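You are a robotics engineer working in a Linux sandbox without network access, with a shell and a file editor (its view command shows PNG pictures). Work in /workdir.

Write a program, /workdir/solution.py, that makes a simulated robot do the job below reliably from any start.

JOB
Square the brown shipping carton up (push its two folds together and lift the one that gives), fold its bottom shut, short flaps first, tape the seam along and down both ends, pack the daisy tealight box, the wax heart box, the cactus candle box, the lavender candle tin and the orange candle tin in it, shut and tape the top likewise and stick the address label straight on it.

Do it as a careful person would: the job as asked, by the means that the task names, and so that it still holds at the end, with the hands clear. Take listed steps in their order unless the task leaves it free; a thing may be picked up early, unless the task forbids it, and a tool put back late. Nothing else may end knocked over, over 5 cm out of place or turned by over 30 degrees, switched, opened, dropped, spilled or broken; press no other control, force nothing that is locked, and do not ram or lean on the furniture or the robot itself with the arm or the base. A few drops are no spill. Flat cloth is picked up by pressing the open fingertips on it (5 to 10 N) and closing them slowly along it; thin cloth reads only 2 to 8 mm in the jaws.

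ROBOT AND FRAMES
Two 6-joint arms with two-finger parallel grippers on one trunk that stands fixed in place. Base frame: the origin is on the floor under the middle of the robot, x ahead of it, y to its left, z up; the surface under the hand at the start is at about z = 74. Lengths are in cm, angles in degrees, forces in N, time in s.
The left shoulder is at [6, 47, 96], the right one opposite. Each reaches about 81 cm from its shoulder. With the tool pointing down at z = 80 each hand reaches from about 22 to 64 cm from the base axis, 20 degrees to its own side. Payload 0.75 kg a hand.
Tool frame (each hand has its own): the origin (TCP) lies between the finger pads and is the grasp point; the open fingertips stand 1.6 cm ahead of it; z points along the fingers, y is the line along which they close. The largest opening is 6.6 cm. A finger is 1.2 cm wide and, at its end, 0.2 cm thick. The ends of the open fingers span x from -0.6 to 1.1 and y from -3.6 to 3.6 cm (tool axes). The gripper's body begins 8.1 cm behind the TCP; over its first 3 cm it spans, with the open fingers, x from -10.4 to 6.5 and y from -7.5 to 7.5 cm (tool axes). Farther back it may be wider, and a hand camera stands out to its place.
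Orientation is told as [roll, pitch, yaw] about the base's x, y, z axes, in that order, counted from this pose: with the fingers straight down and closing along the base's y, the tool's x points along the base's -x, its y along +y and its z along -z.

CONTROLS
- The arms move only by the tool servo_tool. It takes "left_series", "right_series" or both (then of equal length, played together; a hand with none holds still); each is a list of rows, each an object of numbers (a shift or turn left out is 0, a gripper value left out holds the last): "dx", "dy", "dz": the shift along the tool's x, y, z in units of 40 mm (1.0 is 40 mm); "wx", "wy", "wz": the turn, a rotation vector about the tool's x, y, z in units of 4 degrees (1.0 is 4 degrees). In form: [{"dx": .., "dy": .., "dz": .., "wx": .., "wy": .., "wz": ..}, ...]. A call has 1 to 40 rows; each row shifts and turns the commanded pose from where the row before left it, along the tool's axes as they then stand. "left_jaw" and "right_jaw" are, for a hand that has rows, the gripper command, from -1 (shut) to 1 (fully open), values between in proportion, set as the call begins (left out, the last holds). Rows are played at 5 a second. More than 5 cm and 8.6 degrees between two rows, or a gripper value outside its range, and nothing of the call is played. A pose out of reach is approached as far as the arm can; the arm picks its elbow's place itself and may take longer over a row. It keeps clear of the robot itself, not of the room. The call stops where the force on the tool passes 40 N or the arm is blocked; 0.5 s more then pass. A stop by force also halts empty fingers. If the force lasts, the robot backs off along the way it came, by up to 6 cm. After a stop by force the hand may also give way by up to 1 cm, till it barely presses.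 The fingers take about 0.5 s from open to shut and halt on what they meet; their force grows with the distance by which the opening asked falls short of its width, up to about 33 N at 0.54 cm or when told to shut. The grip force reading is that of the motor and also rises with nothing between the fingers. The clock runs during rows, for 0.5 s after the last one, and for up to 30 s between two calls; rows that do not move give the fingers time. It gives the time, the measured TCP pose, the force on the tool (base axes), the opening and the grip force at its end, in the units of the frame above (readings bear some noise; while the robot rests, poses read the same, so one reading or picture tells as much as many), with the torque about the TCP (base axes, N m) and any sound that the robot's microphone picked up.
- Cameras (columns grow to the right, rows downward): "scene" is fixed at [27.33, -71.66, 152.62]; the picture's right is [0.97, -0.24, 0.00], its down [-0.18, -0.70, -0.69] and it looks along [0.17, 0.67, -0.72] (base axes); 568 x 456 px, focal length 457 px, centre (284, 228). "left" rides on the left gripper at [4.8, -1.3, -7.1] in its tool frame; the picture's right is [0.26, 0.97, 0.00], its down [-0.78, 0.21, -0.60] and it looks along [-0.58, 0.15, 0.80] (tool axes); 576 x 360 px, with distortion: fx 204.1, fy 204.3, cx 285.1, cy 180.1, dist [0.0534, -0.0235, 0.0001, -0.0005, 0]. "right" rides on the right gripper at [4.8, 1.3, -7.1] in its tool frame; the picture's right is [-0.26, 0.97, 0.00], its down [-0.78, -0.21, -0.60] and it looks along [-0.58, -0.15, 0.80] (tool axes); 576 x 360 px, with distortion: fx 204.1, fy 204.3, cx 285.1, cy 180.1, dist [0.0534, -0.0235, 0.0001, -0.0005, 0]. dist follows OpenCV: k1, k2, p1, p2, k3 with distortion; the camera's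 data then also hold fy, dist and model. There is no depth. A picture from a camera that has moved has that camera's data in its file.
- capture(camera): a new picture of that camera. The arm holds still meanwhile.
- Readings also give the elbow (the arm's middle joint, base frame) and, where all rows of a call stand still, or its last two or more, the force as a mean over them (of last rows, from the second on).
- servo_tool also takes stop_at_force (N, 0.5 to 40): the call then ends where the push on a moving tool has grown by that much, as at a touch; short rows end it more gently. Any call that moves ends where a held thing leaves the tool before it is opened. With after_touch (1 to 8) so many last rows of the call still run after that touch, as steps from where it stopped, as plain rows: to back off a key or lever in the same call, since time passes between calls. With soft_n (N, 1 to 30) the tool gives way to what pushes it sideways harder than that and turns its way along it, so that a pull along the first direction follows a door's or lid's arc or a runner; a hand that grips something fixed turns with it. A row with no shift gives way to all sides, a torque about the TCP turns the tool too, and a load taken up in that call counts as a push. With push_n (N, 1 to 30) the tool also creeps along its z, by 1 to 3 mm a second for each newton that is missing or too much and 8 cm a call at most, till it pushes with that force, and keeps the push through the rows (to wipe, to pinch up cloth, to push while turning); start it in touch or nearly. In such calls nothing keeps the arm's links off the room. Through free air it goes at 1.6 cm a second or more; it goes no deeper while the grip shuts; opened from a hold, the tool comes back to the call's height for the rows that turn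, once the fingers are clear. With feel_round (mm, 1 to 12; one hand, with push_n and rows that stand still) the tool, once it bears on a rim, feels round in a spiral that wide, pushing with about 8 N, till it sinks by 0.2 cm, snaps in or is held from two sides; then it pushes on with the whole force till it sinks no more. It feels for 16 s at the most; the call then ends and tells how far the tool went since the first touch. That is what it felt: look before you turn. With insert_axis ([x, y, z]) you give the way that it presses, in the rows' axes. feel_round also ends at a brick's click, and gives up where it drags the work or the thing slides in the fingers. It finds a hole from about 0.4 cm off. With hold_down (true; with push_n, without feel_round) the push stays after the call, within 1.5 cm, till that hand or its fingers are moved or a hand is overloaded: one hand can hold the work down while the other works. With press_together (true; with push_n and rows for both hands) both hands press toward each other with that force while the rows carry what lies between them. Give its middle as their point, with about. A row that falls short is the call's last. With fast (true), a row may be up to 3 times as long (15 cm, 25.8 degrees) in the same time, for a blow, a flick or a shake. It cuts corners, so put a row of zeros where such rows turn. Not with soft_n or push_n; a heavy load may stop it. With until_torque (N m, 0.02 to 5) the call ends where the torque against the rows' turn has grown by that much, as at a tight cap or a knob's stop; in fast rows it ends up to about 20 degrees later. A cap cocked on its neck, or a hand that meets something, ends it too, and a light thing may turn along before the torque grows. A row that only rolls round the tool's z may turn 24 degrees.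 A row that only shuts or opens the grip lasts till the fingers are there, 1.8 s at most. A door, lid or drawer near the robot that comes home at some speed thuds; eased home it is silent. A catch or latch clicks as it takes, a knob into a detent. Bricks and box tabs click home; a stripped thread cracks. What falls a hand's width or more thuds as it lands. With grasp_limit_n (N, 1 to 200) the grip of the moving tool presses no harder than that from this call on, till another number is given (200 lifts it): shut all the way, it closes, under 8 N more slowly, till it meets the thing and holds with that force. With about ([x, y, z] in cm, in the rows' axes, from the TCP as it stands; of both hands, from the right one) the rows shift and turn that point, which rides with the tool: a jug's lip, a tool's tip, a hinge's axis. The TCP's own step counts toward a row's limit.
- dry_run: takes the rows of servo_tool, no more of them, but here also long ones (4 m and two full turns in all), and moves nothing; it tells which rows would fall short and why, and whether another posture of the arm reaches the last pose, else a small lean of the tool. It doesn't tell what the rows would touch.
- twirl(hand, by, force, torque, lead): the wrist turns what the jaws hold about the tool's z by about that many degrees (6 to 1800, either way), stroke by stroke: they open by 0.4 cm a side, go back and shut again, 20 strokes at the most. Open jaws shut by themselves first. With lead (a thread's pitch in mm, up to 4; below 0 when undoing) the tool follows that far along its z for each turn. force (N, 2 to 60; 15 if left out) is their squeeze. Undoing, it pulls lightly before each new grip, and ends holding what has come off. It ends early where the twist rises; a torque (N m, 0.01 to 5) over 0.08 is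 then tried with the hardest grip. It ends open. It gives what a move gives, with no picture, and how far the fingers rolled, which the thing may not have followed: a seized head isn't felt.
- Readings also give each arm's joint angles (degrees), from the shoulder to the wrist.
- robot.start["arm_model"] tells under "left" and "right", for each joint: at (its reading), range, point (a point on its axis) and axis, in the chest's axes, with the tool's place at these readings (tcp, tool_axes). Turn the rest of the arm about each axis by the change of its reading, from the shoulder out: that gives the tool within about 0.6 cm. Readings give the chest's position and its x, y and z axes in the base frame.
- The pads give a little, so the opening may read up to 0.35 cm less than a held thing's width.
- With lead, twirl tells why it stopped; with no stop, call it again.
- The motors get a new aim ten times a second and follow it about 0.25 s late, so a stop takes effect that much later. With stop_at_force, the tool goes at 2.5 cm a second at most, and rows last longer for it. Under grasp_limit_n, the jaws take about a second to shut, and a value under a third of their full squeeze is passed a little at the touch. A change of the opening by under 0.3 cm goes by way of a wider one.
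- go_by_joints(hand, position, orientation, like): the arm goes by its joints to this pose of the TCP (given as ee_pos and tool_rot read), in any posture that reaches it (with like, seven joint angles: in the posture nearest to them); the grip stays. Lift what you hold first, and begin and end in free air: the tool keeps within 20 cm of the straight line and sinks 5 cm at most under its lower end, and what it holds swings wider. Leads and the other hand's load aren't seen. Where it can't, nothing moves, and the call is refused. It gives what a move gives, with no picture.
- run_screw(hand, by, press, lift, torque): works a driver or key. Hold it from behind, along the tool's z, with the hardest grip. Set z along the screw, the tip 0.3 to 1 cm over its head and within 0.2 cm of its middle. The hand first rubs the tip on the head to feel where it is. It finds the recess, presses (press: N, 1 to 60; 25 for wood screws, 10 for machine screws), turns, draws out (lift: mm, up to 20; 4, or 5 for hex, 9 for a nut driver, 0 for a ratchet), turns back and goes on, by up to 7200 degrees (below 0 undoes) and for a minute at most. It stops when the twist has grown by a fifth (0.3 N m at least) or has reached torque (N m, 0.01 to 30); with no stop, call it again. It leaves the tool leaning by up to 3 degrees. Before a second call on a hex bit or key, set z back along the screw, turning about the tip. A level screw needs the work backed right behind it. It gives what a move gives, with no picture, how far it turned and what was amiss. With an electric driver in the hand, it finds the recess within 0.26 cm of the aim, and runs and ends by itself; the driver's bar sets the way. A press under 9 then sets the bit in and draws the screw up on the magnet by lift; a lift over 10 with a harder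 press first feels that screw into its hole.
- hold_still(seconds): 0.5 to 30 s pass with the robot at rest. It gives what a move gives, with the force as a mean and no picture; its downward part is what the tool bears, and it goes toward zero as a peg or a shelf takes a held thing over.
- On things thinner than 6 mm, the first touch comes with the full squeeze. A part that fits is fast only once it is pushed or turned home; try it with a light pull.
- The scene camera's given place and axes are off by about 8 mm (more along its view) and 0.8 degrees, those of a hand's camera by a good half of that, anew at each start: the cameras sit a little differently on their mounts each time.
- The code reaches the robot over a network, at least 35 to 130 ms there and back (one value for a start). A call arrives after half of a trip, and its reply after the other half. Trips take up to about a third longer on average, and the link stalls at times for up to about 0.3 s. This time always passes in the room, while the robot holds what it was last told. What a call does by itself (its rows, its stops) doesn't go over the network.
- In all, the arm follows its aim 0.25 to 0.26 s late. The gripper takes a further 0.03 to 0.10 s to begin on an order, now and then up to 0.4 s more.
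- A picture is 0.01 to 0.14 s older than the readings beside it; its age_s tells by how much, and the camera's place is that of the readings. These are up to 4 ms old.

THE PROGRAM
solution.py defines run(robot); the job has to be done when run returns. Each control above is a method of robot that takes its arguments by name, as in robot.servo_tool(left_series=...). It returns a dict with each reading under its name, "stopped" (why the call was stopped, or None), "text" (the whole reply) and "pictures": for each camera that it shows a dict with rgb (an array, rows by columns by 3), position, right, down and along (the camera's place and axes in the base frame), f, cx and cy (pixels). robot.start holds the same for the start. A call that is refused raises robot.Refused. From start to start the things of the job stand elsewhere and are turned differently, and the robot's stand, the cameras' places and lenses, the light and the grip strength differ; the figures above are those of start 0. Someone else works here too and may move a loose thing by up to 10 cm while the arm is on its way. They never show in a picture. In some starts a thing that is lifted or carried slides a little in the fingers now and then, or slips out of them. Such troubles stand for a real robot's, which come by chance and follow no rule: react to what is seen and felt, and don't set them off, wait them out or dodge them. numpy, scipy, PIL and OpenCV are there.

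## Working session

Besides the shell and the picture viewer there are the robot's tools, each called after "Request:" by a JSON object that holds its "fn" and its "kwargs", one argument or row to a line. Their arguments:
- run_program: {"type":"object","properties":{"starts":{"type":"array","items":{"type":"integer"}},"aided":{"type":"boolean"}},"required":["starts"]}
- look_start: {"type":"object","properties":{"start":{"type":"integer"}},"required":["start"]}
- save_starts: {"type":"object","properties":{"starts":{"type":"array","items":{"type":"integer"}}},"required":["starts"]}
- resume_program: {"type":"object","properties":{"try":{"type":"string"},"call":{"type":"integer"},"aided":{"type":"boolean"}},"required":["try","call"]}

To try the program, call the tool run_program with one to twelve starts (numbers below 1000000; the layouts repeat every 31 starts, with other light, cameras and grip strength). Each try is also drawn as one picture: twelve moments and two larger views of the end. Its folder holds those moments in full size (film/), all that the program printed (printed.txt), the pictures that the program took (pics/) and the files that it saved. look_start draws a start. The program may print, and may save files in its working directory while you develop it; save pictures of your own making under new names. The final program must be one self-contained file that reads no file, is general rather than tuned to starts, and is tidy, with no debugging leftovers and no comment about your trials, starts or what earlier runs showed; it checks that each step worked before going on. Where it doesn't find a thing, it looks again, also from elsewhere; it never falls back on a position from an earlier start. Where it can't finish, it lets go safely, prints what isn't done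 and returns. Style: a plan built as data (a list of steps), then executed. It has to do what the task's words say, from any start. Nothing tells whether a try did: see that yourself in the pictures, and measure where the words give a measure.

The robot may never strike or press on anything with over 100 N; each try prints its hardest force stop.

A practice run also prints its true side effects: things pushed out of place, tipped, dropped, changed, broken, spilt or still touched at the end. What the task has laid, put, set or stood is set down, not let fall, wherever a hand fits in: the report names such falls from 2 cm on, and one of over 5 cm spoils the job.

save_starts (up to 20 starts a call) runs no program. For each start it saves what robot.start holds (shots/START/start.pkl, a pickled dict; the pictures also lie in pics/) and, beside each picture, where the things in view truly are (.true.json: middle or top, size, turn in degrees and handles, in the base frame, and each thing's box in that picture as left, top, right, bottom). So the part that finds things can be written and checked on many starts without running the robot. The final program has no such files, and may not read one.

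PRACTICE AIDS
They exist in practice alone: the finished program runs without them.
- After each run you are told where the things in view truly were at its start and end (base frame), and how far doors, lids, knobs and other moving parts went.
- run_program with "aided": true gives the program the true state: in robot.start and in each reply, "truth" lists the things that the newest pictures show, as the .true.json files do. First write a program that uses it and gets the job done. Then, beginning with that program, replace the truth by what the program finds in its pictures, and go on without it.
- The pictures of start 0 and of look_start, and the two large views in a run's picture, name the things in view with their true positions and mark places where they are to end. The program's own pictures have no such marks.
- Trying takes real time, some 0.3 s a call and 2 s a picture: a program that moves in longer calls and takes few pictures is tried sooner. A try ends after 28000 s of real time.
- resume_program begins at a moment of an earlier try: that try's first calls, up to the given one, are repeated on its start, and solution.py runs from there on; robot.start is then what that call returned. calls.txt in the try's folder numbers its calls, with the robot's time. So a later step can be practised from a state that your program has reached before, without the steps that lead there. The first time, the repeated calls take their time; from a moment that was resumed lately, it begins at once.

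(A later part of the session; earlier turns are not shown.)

```bash
cd /workdir; cat src/a_geometry.py src/c_motion.py
```

```text
"""Erect a flat shipping carton, tape its bottom, pack five goods, tape the top and stick the label on.

Lengths are in cm, angles in degrees, forces in N and torques in N m. PLAN, at the end of the file, lists the steps.
"""
import copy
import functools
import itertools
from dataclasses import dataclass, field, replace

import cv2
import numpy as np
from scipy.ndimage import map_coordinates
from scipy.spatial.distance import cdist
from scipy.spatial.transform import Rotation


class Trouble(Exception):
    """A step did not work out."""


# ---------------------------------------------------------------------------------------------------------------------
# Geometry
# ---------------------------------------------------------------------------------------------------------------------

X, Y, Z = np.eye(3)
SIDES = (1, -1)
TABLE = 74.0


def vec(*values):
    return np.array(values, float)


def unit(a):
    return a / np.linalg.norm(a, axis=-1, keepdims=True)


def sin(degrees):
    return np.sin(np.radians(degrees))


def cos(degrees):
    return np.cos(np.radians(degrees))


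def atan2(y, x):
    return np.degrees(np.arctan2(y, x))


def wrap(degrees, period=360):
    return (degrees + period / 2) % period - period / 2


def turn(axis, degrees):
    """The rotation about an axis; a stack of rotations for an array of angles."""
    x, y, z = axis / np.sqrt(axis @ axis)
    skew = np.array([[0, -z, y], [z, 0, -x], [-y, x, 0]])
    angle = np.asarray(degrees, float)[..., None, None]
    return np.eye(3) + sin(angle) * skew + (1 - cos(angle)) * (skew @ skew)


def from_rotvec(degrees):
    return Rotation.from_rotvec(np.radians(degrees)).as_matrix()


def to_rotvec(axes):
    return np.degrees(Rotation.from_matrix(axes).as_rotvec())


def angle_between(a, b):
    """The angle of the turn between two sets of axes, or stacks of them."""
    return np.degrees(np.arccos(np.clip(((a * b).sum((-1, -2)) - 1) / 2, -1, 1)))


def axes_along(z, y):
    """Axes with the given z and a y as near as can be to the given one."""
    z = unit(z)
    y = unit(y - z * (z @ y))
    return np.c_[np.cross(y, z), y, z]


class Pose:
    """A place p and axes R. Poses compose with @; called with points, a pose carries them out of its own frame."""

    def __init__(self, p=(0, 0, 0), R=np.eye(3)):
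        self.p, self.R = np.array(p, float), np.array(R, float)

    def __matmul__(self, other):
        return Pose(self(other.p), self.R @ other.R)

    def __call__(self, *points):
        return self.p + np.asarray(points[0] if len(points) == 1 else points, float) @ self.R.T

    def local(self, points):
        return (points - self.p) @ self.R

    def inverse(self):
        return Pose(-self.p @ self.R, self.R.T)

    def shifted(self, by):
        return Pose(self.p + by, self.R)

    def toward(self, other, share):
        return Pose(self.p + share * (other.p - self.p), self.R @ from_rotvec(share * to_rotvec(self.R.T @ other.R)))

    @property
    def yaw(self):
        return atan2(self.R[1, 0], self.R[0, 0])


def level(x, y, z, yaw):
    return Pose((x, y, z), turn(Z, yaw))


@dataclass(eq=False)
class Block:
    """A box-shaped obstacle."""
    pose: Pose
    half: tuple

    def distance(self, points):
        beyond = np.abs(self.pose.local(points)) - self.half
        outside = np.maximum(beyond, 0)
        inside = np.minimum(np.maximum(np.maximum(beyond[..., 0], beyond[..., 1]), beyond[..., 2]), 0)
        return np.sqrt(np.einsum("...i,...i", outside, outside)) + inside

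    def pierced(self, eye, points, until=np.inf):
        """Whether the lines of sight from an eye through points meet the block, within a share of the way to them."""
        origin, rays = self.pose.local(eye), (points - eye) @ self.pose.R + 1e-9
        middle, half = -origin / rays, np.abs(self.half / rays)
        return np.maximum((middle - half).max(-1), 0) < np.minimum((middle + half).min(-1), until)


class Balls:
    """An obstacle made of balls, such as an arm."""

    def __init__(self, centres, radii):
        self.centres, self.radii = centres.reshape(-1, 3), radii
        self.pose, self.half = Pose(self.centres.mean(0)), np.ptp(self.centres, axis=0)

    def distance(self, points):
        return (cdist(points.reshape(-1, 3), self.centres) - self.radii).min(1).reshape(points.shape[:-1])


def placed(blocks, pose):
    return [Block(pose @ block.pose, block.half) for block in blocks]


def lattice(*ticks):
    return np.stack(np.meshgrid(*ticks, indexing="ij"), -1).reshape(-1, len(ticks)).astype(float)


# ---------------------------------------------------------------------------------------------------------------------
# Moving
# ---------------------------------------------------------------------------------------------------------------------

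ROWS_PER_SECOND, ROWS_PER_CALL = 5, 40
AMPLE = 1.5  # a gap beyond which more room is of no further use
ATTITUDES = np.array([turn(Z, heading) @ turn(Y, lean) @ turn(Z, roll - heading) @ POINTING_DOWN
                      for lean in range(0, 91, 6)
                      for heading in np.linspace(0, 360, max(1, int(40 * sin(lean))), endpoint=False)
                      for roll in range(0, 360, 15)])


@dataclass
class Press:
    """A waypoint at which the tool is to exert a force and a moment."""
    pose: Pose
    force: np.ndarray = field(default_factory=lambda: np.zeros(3))
    moment: np.ndarray = field(default_factory=lambda: np.zeros(3))


def gap_to(obstacles, centres, radii):
    """The least gap, as far as it matters, between balls and obstacles, for each set of centres."""
    gap = np.full(centres.shape[:-1], 12.0)
    low, high = centres.reshape(-1, 3).min(0), centres.reshape(-1, 3).max(0)
    for block in obstacles:
        extent = np.abs(block.pose.R) @ block.half + 9
        if (block.pose.p + extent > low).all() and (block.pose.p - extent < high).all():
            gap = np.minimum(gap, block.distance(centres))
    return (gap - radii).min(-1)


def touching(point, normal, axes, opening=0.0):
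    """The tool's place, or a stack of places, at which the foremost corner of its fingertips meets a surface."""
    proud = 0.6 * np.abs(axes[..., 0] @ normal) + (opening / 2 + 0.2) * np.abs(axes[..., 1] @ normal)
    return point + proud[..., None] * normal - axes @ vec(0.25, 0, FINGERTIP)


def touch(point, normal, axes, force=0.0):
    """The waypoint at which the fingertips push square on a surface."""
    return Press(Pose(touching(point, normal, axes), axes), -force * normal)


def astride(line, normal, leans=range(-75, 76, 5)):
    """The attitudes that put both fingertips on a line in a surface."""
    return np.array([turn(line, lean) @ axes_along(-normal, side * line) for side in SIDES for lean in leans])


@dataclass
class Stage:
    """A moment of a stroke: the tool poses that would serve, what is in the way, and a cost for each pose."""
    places: np.ndarray
    attitudes: np.ndarray
    obstacles: list
    cost: np.ndarray = 0.0


def choose_attitudes(arm, stages, opening):
    """One attitude for each stage, with room for the hand, easy postures and little turning; and the least ease."""
    balls = arm.hand_balls(opening)
    balls[:, 3] -= np.clip(1.5 + 0.2 * balls[:, 2], 0, 2) + (balls[:, 2] > 0)
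    trail = []
    for stage in stages:
        q, stretch = arm.solve(stage.places, stage.attitudes)
        ease = np.minimum(arm.comfort(q, stretch), AMPLE)
        near = np.flatnonzero(ease > ease.max() - 3)
        q, cost = q[near], np.broadcast_to(stage.cost, len(ease))[near]
        ease = np.minimum(ease[near], gap_to(stage.obstacles, *arm.hull(q, balls)))
        cost = cost + (AMPLE - ease) * (1 + AMPLE - ease) + np.abs(q[:, [3, 5]]).sum(1) / 2000
        kept = np.flatnonzero(cost < cost.min() + 6)
        kept = kept[np.argsort(cost[kept])[:1200]]
        q, ease, cost, attitudes, before = q[kept], ease[kept], cost[kept], stage.attitudes[near[kept]], None
        if trail:
            last_q, _, last_cost, last_attitudes, _ = trail[-1]
            total = (last_cost + 5 * cdist(attitudes.reshape(-1, 9), last_attitudes.reshape(-1, 9), "sqeuclidean")
                     + np.maximum(cdist(q, last_q, "chebyshev") - 50, 0) / 4)
            before, cost = total.argmin(1), cost + total.min(1)
        trail.append((q, ease, cost, attitudes, before))
    index, chosen, least = np.argmin(trail[-1][2]), [], AMPLE
    for _, ease, _, attitudes, before in reversed(trail):
        chosen.insert(0, attitudes[index])
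        least = min(least, ease[index])
        index = None if before is None else before[index]
    return chosen, least


def attitude_at(value, keys, attitudes):
    """The attitude at a value between rising keys."""
    mark = np.interp(value, keys, np.arange(len(keys)))
    return Pose(R=attitudes[int(mark)]).toward(Pose(R=attitudes[int(np.ceil(mark))]), mark % 1).R


class Body:
    """Both arms and the link to the robot."""

    def __init__(self, robot):
        self.robot = robot
        self.reading = robot.start
        self.heard = ""
        self.left, self.right = self.arms = Arm("left"), Arm("right")
        for arm in self.arms:
            arm.q = self.joints(arm)
            droop = arm.q[[1, 2, 4]].sum() - 180
            arm.command = Pose(arm.pose_at(arm.q - droop * vec(0, 0.78, 0.22, 0, 0, 0)).p, POINTING_DOWN)

    def other(self, arm):
        return self.left if arm is self.right else self.right

    def joints(self, arm):
        return np.delete(self.reading[f"{arm.name}_joint angles"], 2) + arm.zero_error

    def tool(self, arm):
        """Where the tool truly is."""
        return arm.pose_at(self.joints(arm))

    def width(self, arm):
        return self.reading[f"{arm.name}_grip_width"]

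    def play(self, tracks, jaws=None, **options):
        """Send each arm along its track, a list of (joint angles, give) with one entry a row."""
        commands = {}
        for arm, track in tracks.items():
            commands[arm] = [arm.command]
            for q, give in track:
                arm.rubbing = np.clip(arm.rubbing + (q - arm.q) / 0.25, -1, 1)
                arm.q, arm.give = q, give
                commands[arm].append(arm.command_for(q + give))
            arm.command = commands[arm][-1]
        steps = {arm: [a.inverse() @ b for a, b in zip(poses, poses[1:])] for arm, poses in commands.items()}
        rows = {arm: [] for arm in tracks}
        for together in zip(*steps.values()):
            parts = 1 + int(max(max(np.linalg.norm(s.p) / 4.9, angle_between(s.R, np.eye(3)) / 8.4) for s in together))
            for arm, step in zip(steps, together):
                poses = [Pose().toward(step, part / parts) for part in range(parts + 1)]
                for a, b in zip(poses, poses[1:]):
                    row = np.r_[a.local(b.p), to_rotvec(a.R.T @ b.R)] / 4
                    rows[arm].append(dict(zip(("dx", "dy", "dz", "wx", "wy", "wz"), row.tolist())))
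        for arm, opening in (jaws or {}).items():
            arm.opening = opening
            options[f"{arm.name}_jaw"] = float(np.clip(2 * opening / WIDE - 1, -1, 1))
        self.heard = ""
        for begin in range(0, max(map(len, rows.values())), ROWS_PER_CALL):
            series = {f"{arm.name}_series": row[begin:begin + ROWS_PER_CALL] for arm, row in rows.items()}
            self.reading = self.robot.servo_tool(**series, **options)
            text = self.reading["text"]
            self.heard += " ".join(line for line in text.split("\n") if line.startswith("heard"))
            if self.reading["stopped"] or "out of reach" in text:
                missed = max(np.linalg.norm(self.lag(arm)) for arm in tracks)
                for arm in tracks:
                    arm.q, arm.give = self.joints(arm), np.zeros(6)
                    arm.rubbing = np.divide(*arm.softness(arm.q)) * bool(self.reading["stopped"])
                    arm.command = arm.command_for(arm.q)
                if self.reading["stopped"] or missed > 1.5:
                    raise Trouble(f"a move ended early: {self.reading['stopped'] or 'out of reach'}")
                return

    def anchor(self, arm, drift=0.3):
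        """Take the arm, which must hang free, to be meant where it is.

        Of the way by which it has missed its aim, a share is put down to drift of the command, the rest to friction.
        """
        q = self.joints(arm)
        arm.rubbing = np.clip(arm.rubbing + (1 - drift) * (arm.q + arm.give - q) / arm.softness(q)[1], -1.4, 1.4)
        arm.q, arm.give = q, np.zeros(6)
        arm.command = arm.command_for(q)

    def stroke(self, paths, speed=5.0, turn_rate=30.0, dwell=0.0, **options):
        """Move tools in step along straight lines through waypoints, each a Pose or a Press, and dwell at the last."""
        tracks = {arm: [(arm.q, arm.give)] for arm in paths}
        for waypoints in zip(*paths.values()):
            goals = [goal if isinstance(goal, Press) else Press(goal) for goal in waypoints]
            starts = [arm.pose_at(tracks[arm][-1][0]) for arm in paths]
            seconds = max(max(np.linalg.norm(goal.pose.p - start.p) / speed,
                              angle_between(goal.pose.R, start.R) / turn_rate) for goal, start in zip(goals, starts))
            ends = [arm.give_for(arm.joints_for(goal.pose, tracks[arm][-1][0]), goal.force, goal.moment)
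                    for arm, goal in zip(paths, goals)]
            seconds = max(seconds, *(np.abs(end - tracks[arm][-1][1]).max() / 3 for arm, end in zip(paths, ends)))
            shares = np.linspace(0, 1, 2 + int(seconds * ROWS_PER_SECOND))[1:]
            for arm, start, goal, end in zip(paths, starts, goals, ends):
                give = tracks[arm][-1][1]
                for share in shares:
                    q = arm.joints_for(start.toward(goal.pose, share), tracks[arm][-1][0])
                    tracks[arm].append((q, give + share * (end - give)))
        rest = round(dwell * ROWS_PER_SECOND)
        self.play({arm: track[1:] + track[-1:] * rest for arm, track in tracks.items()}, **options)

    def move(self, arm, *waypoints, **options):
        self.stroke({arm: waypoints}, **options)

    def together(self, *moments, **options):
        """Move both tools through moments, each a waypoint for either arm."""
        self.stroke({arm: [moment[arm] for moment in moments] for arm in self.arms}, **options)

    def settle(self, arm, pose, tolerance=0.2, **options):
        """Move to a pose in free air, and make up for what the soft joints leave over."""
        for _ in range(3):
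            self.move(arm, pose, **options)
            self.anchor(arm, 0.8)
            if np.linalg.norm(arm.pose.p - pose.p) < tolerance:
                break

    def lag(self, arm):
        """How far the tool is from where it is meant to be."""
        return self.tool(arm).p - arm.pose.p

    def wait(self, seconds):
        self.reading = self.robot.hold_still(seconds=seconds)

    def set_jaws(self, arm, opening, seconds=0.4, **options):
        self.play({arm: [(arm.q, arm.give)] * round(seconds * ROWS_PER_SECOND)}, {arm: opening}, **options)

    def clearance(self, arm, q, obstacles, opening):
        """The least gap around the arm and its load, the other arm included, for a stack of joint angles."""
        other = self.other(arm)
        return gap_to([*obstacles, other.obstacle(other.q, other.opening)],
                      *arm.hull(q, np.r_[arm.hand_balls(opening), arm.load]))

    def ease(self, arm, places, attitudes, obstacles, opening):
        """For a stack of tool poses, the lesser of comfort and clearance, and the joint angles."""
        q, stretch = arm.solve(places, attitudes)
        ease = arm.comfort(q, stretch)
        usable = ease > 0
        if usable.any():
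            ease[usable] = np.minimum(ease[usable], self.clearance(arm, q[usable], obstacles, opening))
        return ease, q

    def route(self, arm, goal, obstacles, opening, room=2.5):
        """Joint angles to pass on the way to goal, found by jiggling two via points until the way is clear."""
        weights = vec(1, 1, 0.8, 0.35, 0.35, 0.25)
        at_start, at_goal = self.clearance(arm, np.array([arm.q, goal]), obstacles, opening)

        def judge(vias):
            nodes = np.array([arm.q, *vias, goal])
            marks = np.r_[0, np.cumsum(np.linalg.norm(np.diff(nodes, axis=0) * weights, axis=1))]
            along = np.linspace(0, marks[-1], int(marks[-1] / 2) + 3)
            q = np.array([np.interp(along, marks, joint) for joint in nodes.T]).T
            needed = np.minimum(room, np.minimum(at_start + 0.15 * along, at_goal + 0.15 * along[::-1]) - 0.1)
            lack = np.maximum(needed - self.clearance(arm, q, obstacles, opening), 0)
            return marks[-1] + 40 * lack.max() + 3 * lack.sum(), (lack - 0.6 * np.maximum(needed, 0.8)).max(), lack.max()

        chance = np.random.default_rng(0)
        straight = np.array([arm.q + (goal - arm.q) * share for share in (0.25, 0.75)])
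        for raised in (0, 15, 30, 45):
            best = straight - raised * vec(0, 1, 0.3, 0, 0, 0)
            verdict = judge(best)
            for attempt in range(400):
                if verdict[2] == 0 and (attempt == 0 or attempt > 100):
                    break
                jiggle = chance.normal(size=(chance.choice([1, 2]), 6)) * chance.choice([2, 5, 12]) / weights ** 0.7
                vias = np.clip(best + jiggle * (chance.random((2, 1)) < 0.75),
                               (-60, -45, 38, -160, 12, -165), (100, 66, 165, 160, 110, 165))
                if (rival := judge(vias)) < verdict:
                    best, verdict = vias, rival
            if verdict[1] <= 0:
                return [*best, goal]
        raise Trouble(f"no clear way for the {arm.name} arm")

    def travel(self, arm, goal, obstacles, opening=None, speed=18.0):
        """Go through free air to a pose or to joint angles."""
        goal = arm.joints_for(goal) if isinstance(goal, Pose) else goal
        nodes = [arm.q, *self.route(arm, goal, obstacles, arm.opening if opening is None else opening)]
        fine = np.concatenate([np.linspace(a, b, 30) for a, b in zip(nodes, nodes[1:])])
        _, wrist, tool = arm.links(fine)
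        seconds = np.max([np.linalg.norm(np.diff(wrist + HAND * tool[..., 2], axis=0), axis=1) / speed,
                          angle_between(tool[1:], tool[:-1]) / 38, np.abs(np.diff(fine, axis=0)).max(1) / 60], 0)
        rows = np.r_[0, np.cumsum(seconds)] * ROWS_PER_SECOND
        pace = np.r_[0.35, 0.7, np.ones(int(rows[-1])), 0.75, 0.5, 0.3, 0.15]
        times = np.cumsum(pace) / pace.sum() * rows[-1]
        track = np.array([np.interp(times, rows, joint) for joint in fine.T]).T
        self.play({arm: [(q, np.zeros(6)) for q in track]}, None if opening is None else {arm: opening})
        self.anchor(arm, 0.2)
```

```bash
cd /workdir; cat src/d_things.py src/e_vision.py
```

```text
# ---------------------------------------------------------------------------------------------------------------------
# The things of the job
# ---------------------------------------------------------------------------------------------------------------------

CARD, FLAP = 0.35, 8.5
HALF_LENGTH, HALF_WIDTH = 12.0, 8.5  # inside the carton
SHORT_HINGE, LONG_HINGE = 4.7, 5.05  # half the heights of the walls
END, TOP = HALF_LENGTH + CARD, LONG_HINGE + CARD / 2
FLOOR = 0.65  # the height of the carton's floor above the table
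STRAIGHT, CLOSED = (0, 0, 0, 0), (90, 90, 90, 90)
SET = 0.6  # creases spring back to this share of the farthest that they have been bent
TABLE_TOP = Block(Pose((0, 0, TABLE - 50)), (200, 200, 50))
PLATFORM = Block(Pose((0, 0, 70)), (20, 70, 13.3))


@dataclass(frozen=True)
class Tint:
    """A colour: its hues, and the saturations at which it begins, is full and ends.

    Like all paints, it gives for each pixel of a view how much of that pixel it covers.
    """
    hues: tuple
    faintest: float
    full: float
    deepest: float = 1.1

    def __call__(self, view):
        fits = (((view.hue - self.hues[0]) % 360 < self.hues[1] - self.hues[0])
                & (view.saturation < self.deepest) & (view.value > 0.2))
        return fits * np.clip((view.saturation - self.faintest) / (self.full - self.faintest), 0, 1)


@dataclass(frozen=True)
class Filled:
    """A paint together with the print and labels that it surrounds."""
    paint: object

    def __call__(self, view):
        share = np.float32(self.paint(view))
        patches = np.uint8(cv2.GaussianBlur(share, (0, 0), 0.8) > 0.55)
        groups = cv2.connectedComponents(cv2.dilate(patches, np.ones((9, 9))))[1][patches > 0]
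        pixels = np.int32(np.argwhere(patches)[:, ::-1])
        for group in np.flatnonzero(np.bincount(groups) > 20):
            cv2.fillConvexPoly(share, cv2.convexHull(pixels[groups == group]), 1)
        return share


def slate(view):
    return view.bluish * np.clip((0.7 - view.value) / 0.3, 0, 1) * (view.saturation < 0.3)


def paper(view):
    share = np.clip((view.value - 0.45) / 0.4, 0, 1) * np.clip((0.3 - view.saturation) / 0.2, 0, 1)
    return cv2.morphologyEx(share, cv2.MORPH_CLOSE, np.ones((5, 5)))


CARD_BROWN = Tint((28.5, 42), 0.12, 0.31, 0.58)
TAPE_BROWN = Tint((18, 40), 0.52, 0.62)
GUN_RED = Tint((-14, 14), 0.19, 0.5)


def cuboid(length, width, height, middle=(0, 0, 0)):
    return [Block(Pose(middle), (length / 2, width / 2, height / 2))]


def drum(radius, height, middle=(0, 0, 0)):
    half = (radius * cos(7), radius * sin(15), height / 2)
    return [Block(level(*middle, yaw), half) for yaw in range(0, 180, 30)]


@dataclass(eq=False)
class Thing:
    """A rigid thing: its painted parts and its bulk in its own frame, the yaws it may have, and where it is."""
    name: str
    parts: list
    bulk: list
    height: float
    yaws: range
    pose: Pose = None

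    def blocks(self):
        return placed(self.bulk, self.pose) if self.pose else []


def box(name, size, paint):
    yaws = range(0, 90 if size[0] == size[1] else 180, 15)
    return Thing(name, [(cuboid(*size), Filled(paint))], cuboid(*size), size[2] / 2, yaws)


def tin(name, paint):
    return Thing(name, [(drum(2.5, 3.8), Filled(paint))], drum(2.7, 3.8), 1.9, range(1))


def goods():
    return [box("daisy tealight box", (9, 4.6, 2.4), Tint((43, 66), 0.12, 0.33)),
            box("wax heart box", (7.5, 5, 2.6), Tint((-48, -14), 0.08, 0.22)),
            box("cactus candle box", (5.2, 5.2, 4), Tint((95, 150), 0.09, 0.26)),
            tin("lavender candle tin", Tint((248, 290), 0.1, 0.27)),
            tin("orange candle tin", Tint((15, 38), 0.47, 0.55))]


def tape_gun():
    """Lying, with x along the handle toward the head and the origin in the middle of the handle."""
    parts = [(cuboid(12.5, 1.8, 3.1, (0.6, 0, 0.2)), GUN_RED), (drum(3.55, 0.2, (13.05, 2.7, 2.75)), GUN_RED)]
    bulk = cuboid(14, 2.2, 4, (1, 0, 0)) + cuboid(11, 11, 5.8, (13.2, 2.55, 0)) + cuboid(8, 5, 5.8, (21, -2.2, 0))
    return Thing("tape gun", parts, bulk, 2.9, range(0, 360, 6))


def address_label():
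    return Thing("address label", [(cuboid(11.4, 7.6, 0.02), paper)], cuboid(11.4, 7.6, 0.1), 0, range(0, 180, 6))


def label_feeder():
    """With the origin in the middle of the label, whose end at -x stands free."""
    body, label = cuboid(10.7, 11.8, 7.4, (3, 0, -3.8)), address_label()
    return Thing("label feeder", [(body, Filled(slate)), *label.parts], body + label.bulk, 7.5, range(-60, 61, 10))


@dataclass(eq=False)
class Carton:
    """The carton. Its x runs along the long walls, and its z along the tube toward the end that is being worked on.

    Flaps are listed in the order of their walls: +x, -x, +y, -y. Their angles count inward from straight.
    """
    pose: Pose
    skew: float = 0.0
    upper: tuple = STRAIGHT
    lower: tuple = STRAIGHT
    taped: bool = False

    @property
    def standing(self):
        return self.pose.R[2, 2] > 0.5

    @property
    def flat(self):
        return self.skew > 80

    def wall(self, index):
        """The frame of a wall, with x outward and z along the tube."""
        side = SIDES[index % 2]
        if index < 2:
            inner = level(side * HALF_LENGTH, 0, 0, 90 - 90 * side - self.skew)
        else:
            inner = level(side * HALF_WIDTH * sin(self.skew), side * HALF_WIDTH * cos(self.skew), 0, 90 * side)
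        return self.pose @ Pose(inner(CARD / 2, 0, 0), inner.R)

    def flap(self, index, end=1):
        """The frame of a flap, at the middle of its crease, with x outward and z toward its free edge."""
        hinge = Pose((0, 0, end * (SHORT_HINGE if index < 2 else LONG_HINGE)), turn(X, 90 - 90 * end))
        return self.wall(index) @ hinge @ Pose(R=turn(Y, -(self.upper if end > 0 else self.lower)[index]))

    def blocks(self):
        widths, heights = (8.5, 8.5, 12, 12), (SHORT_HINGE, SHORT_HINGE, LONG_HINGE, LONG_HINGE)
        walls = [Block(self.wall(i), (CARD / 2, widths[i], heights[i])) for i in range(4)]
        return walls + [Block(self.flap(i, end) @ Pose((0, 0, FLAP / 2)), (CARD / 2, widths[i] - CARD, FLAP / 2))
                        for end in SIDES for i in range(4)]

    def surrounds(self, points):
        return self.standing & (np.abs(self.pose.local(points))[..., :2] < (HALF_LENGTH, HALF_WIDTH)).all(-1)

    def at(self, pose, **changes):
        return replace(self, pose=pose, **changes)

    def rolled(self, angle):
        """The carton, with only its upper end shut, lying in the same place on another side."""
        middle = Pose((0, 0, -FLAP / 2))
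        return self.at(self.pose @ middle @ Pose(R=turn(X, angle)) @ middle.inverse()).resting()

    def released(self):
        """The same carton once no hand holds its long flaps down."""
        return self if self.taped else replace(self, upper=(*self.upper[:2], *np.minimum(self.upper[2:], SET * 90)))

    def bottom(self):
        return min(panel.pose.p[2] - np.abs(panel.pose.R[2]) @ panel.half for panel in self.blocks())

    def resting(self, gap=0.0):
        """The same carton raised or lowered so that it is a gap above the table."""
        return self.at(self.pose.shifted((TABLE + gap - self.bottom()) * Z))


# ---------------------------------------------------------------------------------------------------------------------
# Seeing
# ---------------------------------------------------------------------------------------------------------------------

class Eye:
    """A camera, with what has been learned about how it sits on its mount and about its colour cast."""

    def __init__(self, name, arm=None):
        self.name, self.arm = name, arm
        self.mount_error = Pose()
        self.casts = []


class View:
    """One picture, white-balanced on its brightest parts."""

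    def __init__(self, eye, picture, reading):
        self.eye = eye
        self.focal = vec(picture["f"], picture.get("fy", picture["f"]))
        self.centre = vec(picture["cx"], picture["cy"]) - 0.5
        self.distortion = picture.get("dist", (0, 0))[:2]
        self.mount = Pose(picture["position"], axes_along(vec(*picture["along"]), vec(*picture["down"])))
        if eye.arm:
            self.joints = np.delete(reading[f"{eye.name}_joint angles"], 2)
            self.mount = Arm(eye.name).pose_at(self.joints).inverse() @ self.mount
        rgb = cv2.GaussianBlur(np.float32(picture["rgb"]), (0, 0), 0.7)
        some = rgb[::4, ::4].reshape(-1, 3)
        ranked = some[np.argsort(some.min(1))]
        white = np.median(ranked[int(0.86 * len(some)):int(0.96 * len(some))], 0) + 1
        eye.casts.append(white / white.mean())
        rgb /= np.median(eye.casts, 0) * max(white.mean(), 150)
        self.hue, self.saturation, self.value = cv2.split(cv2.cvtColor(rgb, cv2.COLOR_RGB2HSV))
        dark = np.float32(self.value < 0.48)
        blueness = cv2.blur((rgb[..., 2] - rgb[..., 0]) * dark, (7, 7)) / (cv2.blur(self.value * dark, (7, 7)) + 0.02)
        self.bluish = cv2.dilate(np.uint8(blueness > 0.06), np.ones((5, 5)))
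        dull = np.uint8(dark * (cv2.blur(self.saturation * self.value, (3, 3)) < 0.04) * (1 - self.bluish))
        self.hidden = cv2.dilate(cv2.morphologyEx(dull, cv2.MORPH_OPEN, np.ones((4, 4))), np.ones((5, 5)))
        self.painted, self.screens = {}, []

    def past(self, screens):
        """The same view, taking what lies behind some blocks as hidden."""
        view = copy.copy(self)
        view.screens = screens
        return view

    def in_sight(self, points):
        eye = self.pose.p
        return ~np.any([block.pierced(eye, points, 0.98) for block in self.screens], 0)

    @property
    def pose(self):
        arm = self.eye.arm
        carrier = arm.pose_at(self.joints + arm.zero_error) if arm else Pose()
        return carrier @ self.mount @ self.eye.mount_error

    def project(self, points):
        seen = self.pose.local(points)
        flat = seen[..., :2] / np.maximum(seen[..., 2:], 0.01)
        squared = np.minimum((flat ** 2).sum(-1, keepdims=True), 3.2)
        return self.centre + self.focal * flat * (1 + self.distortion[0] * squared + self.distortion[1] * squared ** 2)

    def share_of(self, paint):
        if paint not in self.painted:
            self.painted[paint] = cv2.GaussianBlur(np.float32(paint(self)), (0, 0), 0.8)
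        return self.painted[paint]

    def votes(self, paint, points):
        """1 where points show in a colour, -1 where they do not, 0 where they are hidden or out of the picture."""
        share = self.share_of(paint)
        ballot = np.where(self.hidden & (share < 0.5), 0, 2 * share - 1)
        return sample(ballot, self.project(points), order=0) * self.in_sight(points)


def sample(image, pixels, order=1, outside=0):
    return map_coordinates(image, [pixels[..., 1], pixels[..., 0]], order=order, cval=outside)


def core_of(blocks):
    """A few points spread through the inside of blocks."""
    return np.concatenate([block.pose(lattice(*((-0.8, 0, 0.8) if half > 1.7 else (0,) for half in block.half))
                                      * block.half) for block in blocks])


def search(views, parts, spots, yaws):
    """The pose, out of all spots and yaws, at which the parts of a thing show best in their colours."""
    promise = sum(view.votes(parts[0][1], spots) for view in views)
    spots = spots[(promise > 0) | (np.arange(len(spots)) == promise.argmax())]
    scores = np.zeros((len(yaws), len(spots)))
    for blocks, paint in parts:
        points = core_of(blocks)
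        for view in views:
            for score, yaw in zip(scores, yaws):
                score += view.votes(paint, spots[:, None] + points @ turn(Z, yaw).T).mean(1)
    yaw, spot = np.unravel_index(scores.argmax(), scores.shape)
    return level(*spots[spot], yaws[yaw])


@functools.lru_cache(maxsize=None)
def edge_marks(half):
    """Points along the edges of a block, and the directions of these edges."""
    points, directions = [], []
    for axis in np.flatnonzero(np.array(half) > 0.5):
        count = int(np.clip(3 * half[axis], 2, 14))
        ticks = [np.linspace(-1, 1, 2 * count + 1)[1::2] if other == axis else SIDES for other in range(3)]
        points.append(lattice(*ticks) * half)
        directions.append(np.tile(np.eye(3)[axis], (4 * count, 1)))
    return np.concatenate(points), np.concatenate(directions)


def marks_on(blocks):
    return np.concatenate([block.pose(edge_marks(block.half)[0]) for block in blocks])


class Outline:
    """The marks on the outline of some blocks in a view, each matched with the nearby edge of their colour."""

    def __init__(self, view, blocks, paint, reach):
        self.view, camera = view, view.pose
        points = marks_on(blocks)
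        directions = np.concatenate([edge_marks(block.half)[1] @ block.pose.R.T for block in blocks])
        across = unit(np.cross(directions, points - camera.p))
        probes = points + vec(-0.6, -0.03, 0.03, 0.6)[:, None, None] * across
        covered = np.any([block.pierced(camera.p, probes) for block in blocks], 0)
        outward = 1.0 * (covered[1] & ~covered[2:].any(0)) - (covered[2] & ~covered[:2].any(0))
        pixels = view.project(points)
        index = np.flatnonzero((outward != 0) & (sample(view.hidden, pixels, 0, 1) == 0) & view.in_sight(points))
        points, pixels = points[index], pixels[index]
        normals = unit((view.project(points + 0.01 * directions[index]) - pixels)[:, ::-1] * (1, -1))
        scales = ((view.project(points + 0.01 * (outward[:, None] * across)[index]) - pixels) * normals).sum(1) * 100
        normals, scales = normals * np.sign(scales)[:, None], np.abs(scales)
        steps = np.linspace(-1, 1, 41) * np.maximum(reach * scales, 3)[:, None]
        line = pixels[:, None] + steps[..., None] * normals[:, None]
        blur = (np.maximum(steps[:, -1] / 12, 1.8)[:, None] * normals)[:, None]
        drop = sample(view.share_of(paint), line - blur) - sample(view.share_of(paint), line + blur)
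        drop *= sample(view.hidden, line + blur, 0, 1) == 0
        best = (drop * (1 - 0.4 * np.abs(np.linspace(-1, 1, 41)))).argmax(1)
        peak = np.maximum(drop - 0.3, 0) * (np.abs(steps - steps[np.arange(len(best)), best, None])
                                            <= np.maximum(steps[:, -1:] / 8, 3))
        found = peak.max(1, initial=0) > 0.1
        edges = (line * peak[..., None]).sum(1)[found] / peak.sum(1)[found, None]
        self.expected = len(index)
        self.index, self.edges, self.gauge = index[found], edges, (normals / scales[:, None])[found]

    def misfit(self, marks):
        return ((self.view.project(marks[self.index]) - self.edges) * self.gauge).sum(1)


def refine(views, model, spread, reaches=(2, 1.2, 0.7, 0.5)):
    """Fit outlines to the pictures. model(x) gives painted parts; x is thought to lie within about spread of zero.

    Returns x, its remaining uncertainty, and the share of the visible outline that was found where it should be.
    """
    x, spread = np.zeros(len(spread)), vec(*spread)
    for reach in reaches:
        outlines = [[Outline(view, blocks, paint, reach) for view in views] for blocks, paint in model(x * spread)]

        def misfit(guess):
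            marks = [marks_on(blocks) for blocks, _ in model(guess * spread)]
            return np.concatenate([outline.misfit(points) for part, points in zip(outlines, marks) for outline in part])

        errors = misfit(x)
        slopes = np.array([(misfit(x + 0.01 * nudge) - errors) * 100 for nudge in np.eye(len(x))]).T
        step = np.zeros(len(x))
        for tolerance in reach * vec(1, 0.6, 0.4, 0.3, 0.3):
            weighted = slopes.T / (1 + ((errors + slopes @ step) / tolerance) ** 2) ** 2 / 0.3 ** 2
            certainty = weighted @ slopes + np.eye(len(x))
            step = -np.linalg.solve(certainty, weighted @ errors + x)
        x = x + step
    matched = (np.abs(misfit(x)) < 0.35).sum() / max(sum(outline.expected for part in outlines for outline in part), 12)
    return x * spread, np.sqrt(np.diag(np.linalg.inv(certainty))) * spread, matched


def nudged(pose, x):
    """A pose shifted on the table by x[0] and x[1] and turned by x[2]."""
    return Pose(pose.p + (x[0], x[1], 0), turn(Z, x[2]) @ pose.R)


def around(point, span, step=1.2):
    ticks = np.arange(-span, span + 0.01, step)
    return point + lattice(ticks, ticks, (0,))


def find_thing(views, thing, spots):
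    """The pose of a thing that stands near one of the spots, or None."""
    rough = search(views, thing.parts, spots, thing.yaws)
    x, doubt, matched = refine(views, lambda x: [(placed(blocks, nudged(rough, x)), paint) for blocks, paint in thing.parts],
                               (2, 2, 15 * (len(thing.yaws) > 1)))
    pose = nudged(rough, x)
    votes = [np.array([view.votes(paint, pose(core_of(blocks))) for view in views]) for blocks, paint in thing.parts]
    shown = np.mean([(part > 0).any(0).sum() / max(part.any(0).sum(), 0.6 * part.shape[1]) for part in votes])
    log('   find', thing.name[:6], pose.p[:2].round(1), round(pose.yaw), doubt, round(matched, 2), round(shown, 2))
    return pose if matched > 0.45 and doubt[:2].max() < 0.35 and shown > 0.7 else None


def fit_carton(views, carton, span):
    """How well a carton shows within a span of where it is expected, and its place, skew and flaps there."""
    pose = carton.pose
    if span:
        parts = [(carton.at(Pose(R=pose.R)).blocks(), CARD_BROWN)]
        pose = search(views, parts, around(pose.p, span, 1.5), range(-30, 31, 6)) @ Pose(R=pose.R)
    loose = max(carton.upper + carton.lower) < 60

    def shaped(x):
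        return carton.at(nudged(pose, x), skew=carton.skew + x[3], upper=tuple(carton.upper + x[4:])).resting()

    flaps = [carton.standing * (2 if angle > 85 else 5) for angle in carton.upper]
    x, doubt, matched = refine(views, lambda x: [(shaped(x).blocks(), CARD_BROWN)],
                               (2, 2, 6, 10 * (loose and carton.skew < 85), *flaps), (3, 2, 1.2, 0.7, 0.5))
    log('   carton', span, shaped(x).pose.p[:2].round(1), round(shaped(x).pose.yaw), round(shaped(x).skew), np.round(shaped(x).upper), doubt[:2].max().round(2), round(matched, 2))
    return matched * (doubt[:2].max() < 0.3 and doubt[2] < 1.5), shaped(x)


def other_shapes(carton):
    """How else the empty carton may have come to lie or stand."""
    if max(carton.upper + carton.lower) > 20:
        return [carton.rolled(90)] if carton.taped and carton.lower == STRAIGHT else []
    heading = level(*carton.pose.p, carton.pose.yaw)
    return [Carton(heading @ Pose(R=turn(X, roll)), skew).resting()
            for roll, skews in ((-90, (88, 72, 50, 25, 0)), (0, (22, 0))) for skew in skews]


def find_carton(views, carton):
    """The carton as the views show it, or None. If it is not as expected, other places and shapes are tried."""
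    fits = [fit_carton(views, carton, 0)]
    if fits[0][0] < 0.7:
        fits += [fit_carton(views, shape, 15) for shape in (carton, *other_shapes(carton))]
    matched, found = max(fits, key=lambda fit: fit[0])
    return found if matched > 0.55 else None


def find_table_edge(view):
    """The x at which the bright table top begins."""
    ticks = np.arange(12, 42, 0.25)
    pixels = view.project(lattice(ticks, np.arange(-45, 25, 1.5), (TABLE,))).reshape(len(ticks), -1, 2)
    rise = np.clip(np.diff(sample(view.share_of(paper), pixels, outside=1), axis=0), 0, None).mean(1)
    return ticks[np.convolve(rise, np.ones(3), "same").argmax()]


def calibrate(eyes, views, carton):
    """Fit the errors of cameras and arms so that all views agree on the carton; returns it and the share matched."""
    panels = carton.at(Pose(R=carton.pose.R)).blocks()
    spread = [3, 3, 5]
    for eye in eyes:
        spread += [0.45] * 3 + [0.4] * 3 + [0.8, 0.5, 0.5, 3, 3, 3, 0.8, 0.8, 0.3] if eye.arm else [0.8, 0.8, 1.2] + [0.8] * 3

    def model(x):
        rest = x[3:]
        for eye in eyes:
            eye.mount_error, rest = Pose(rest[:3], from_rotvec(rest[3:6])), rest[6:]
            if eye.arm:
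                eye.arm.zero_error, eye.arm.base_error, rest = rest[:6], rest[6:9], rest[9:]
        return [(placed(panels, nudged(Pose(carton.pose.p), x)), CARD_BROWN)]

    x, _, matched = refine(views, model, spread, (4, 3, 2, 1.2, 0.7, 0.5))
    return carton.at(nudged(carton.pose, x)), matched
```

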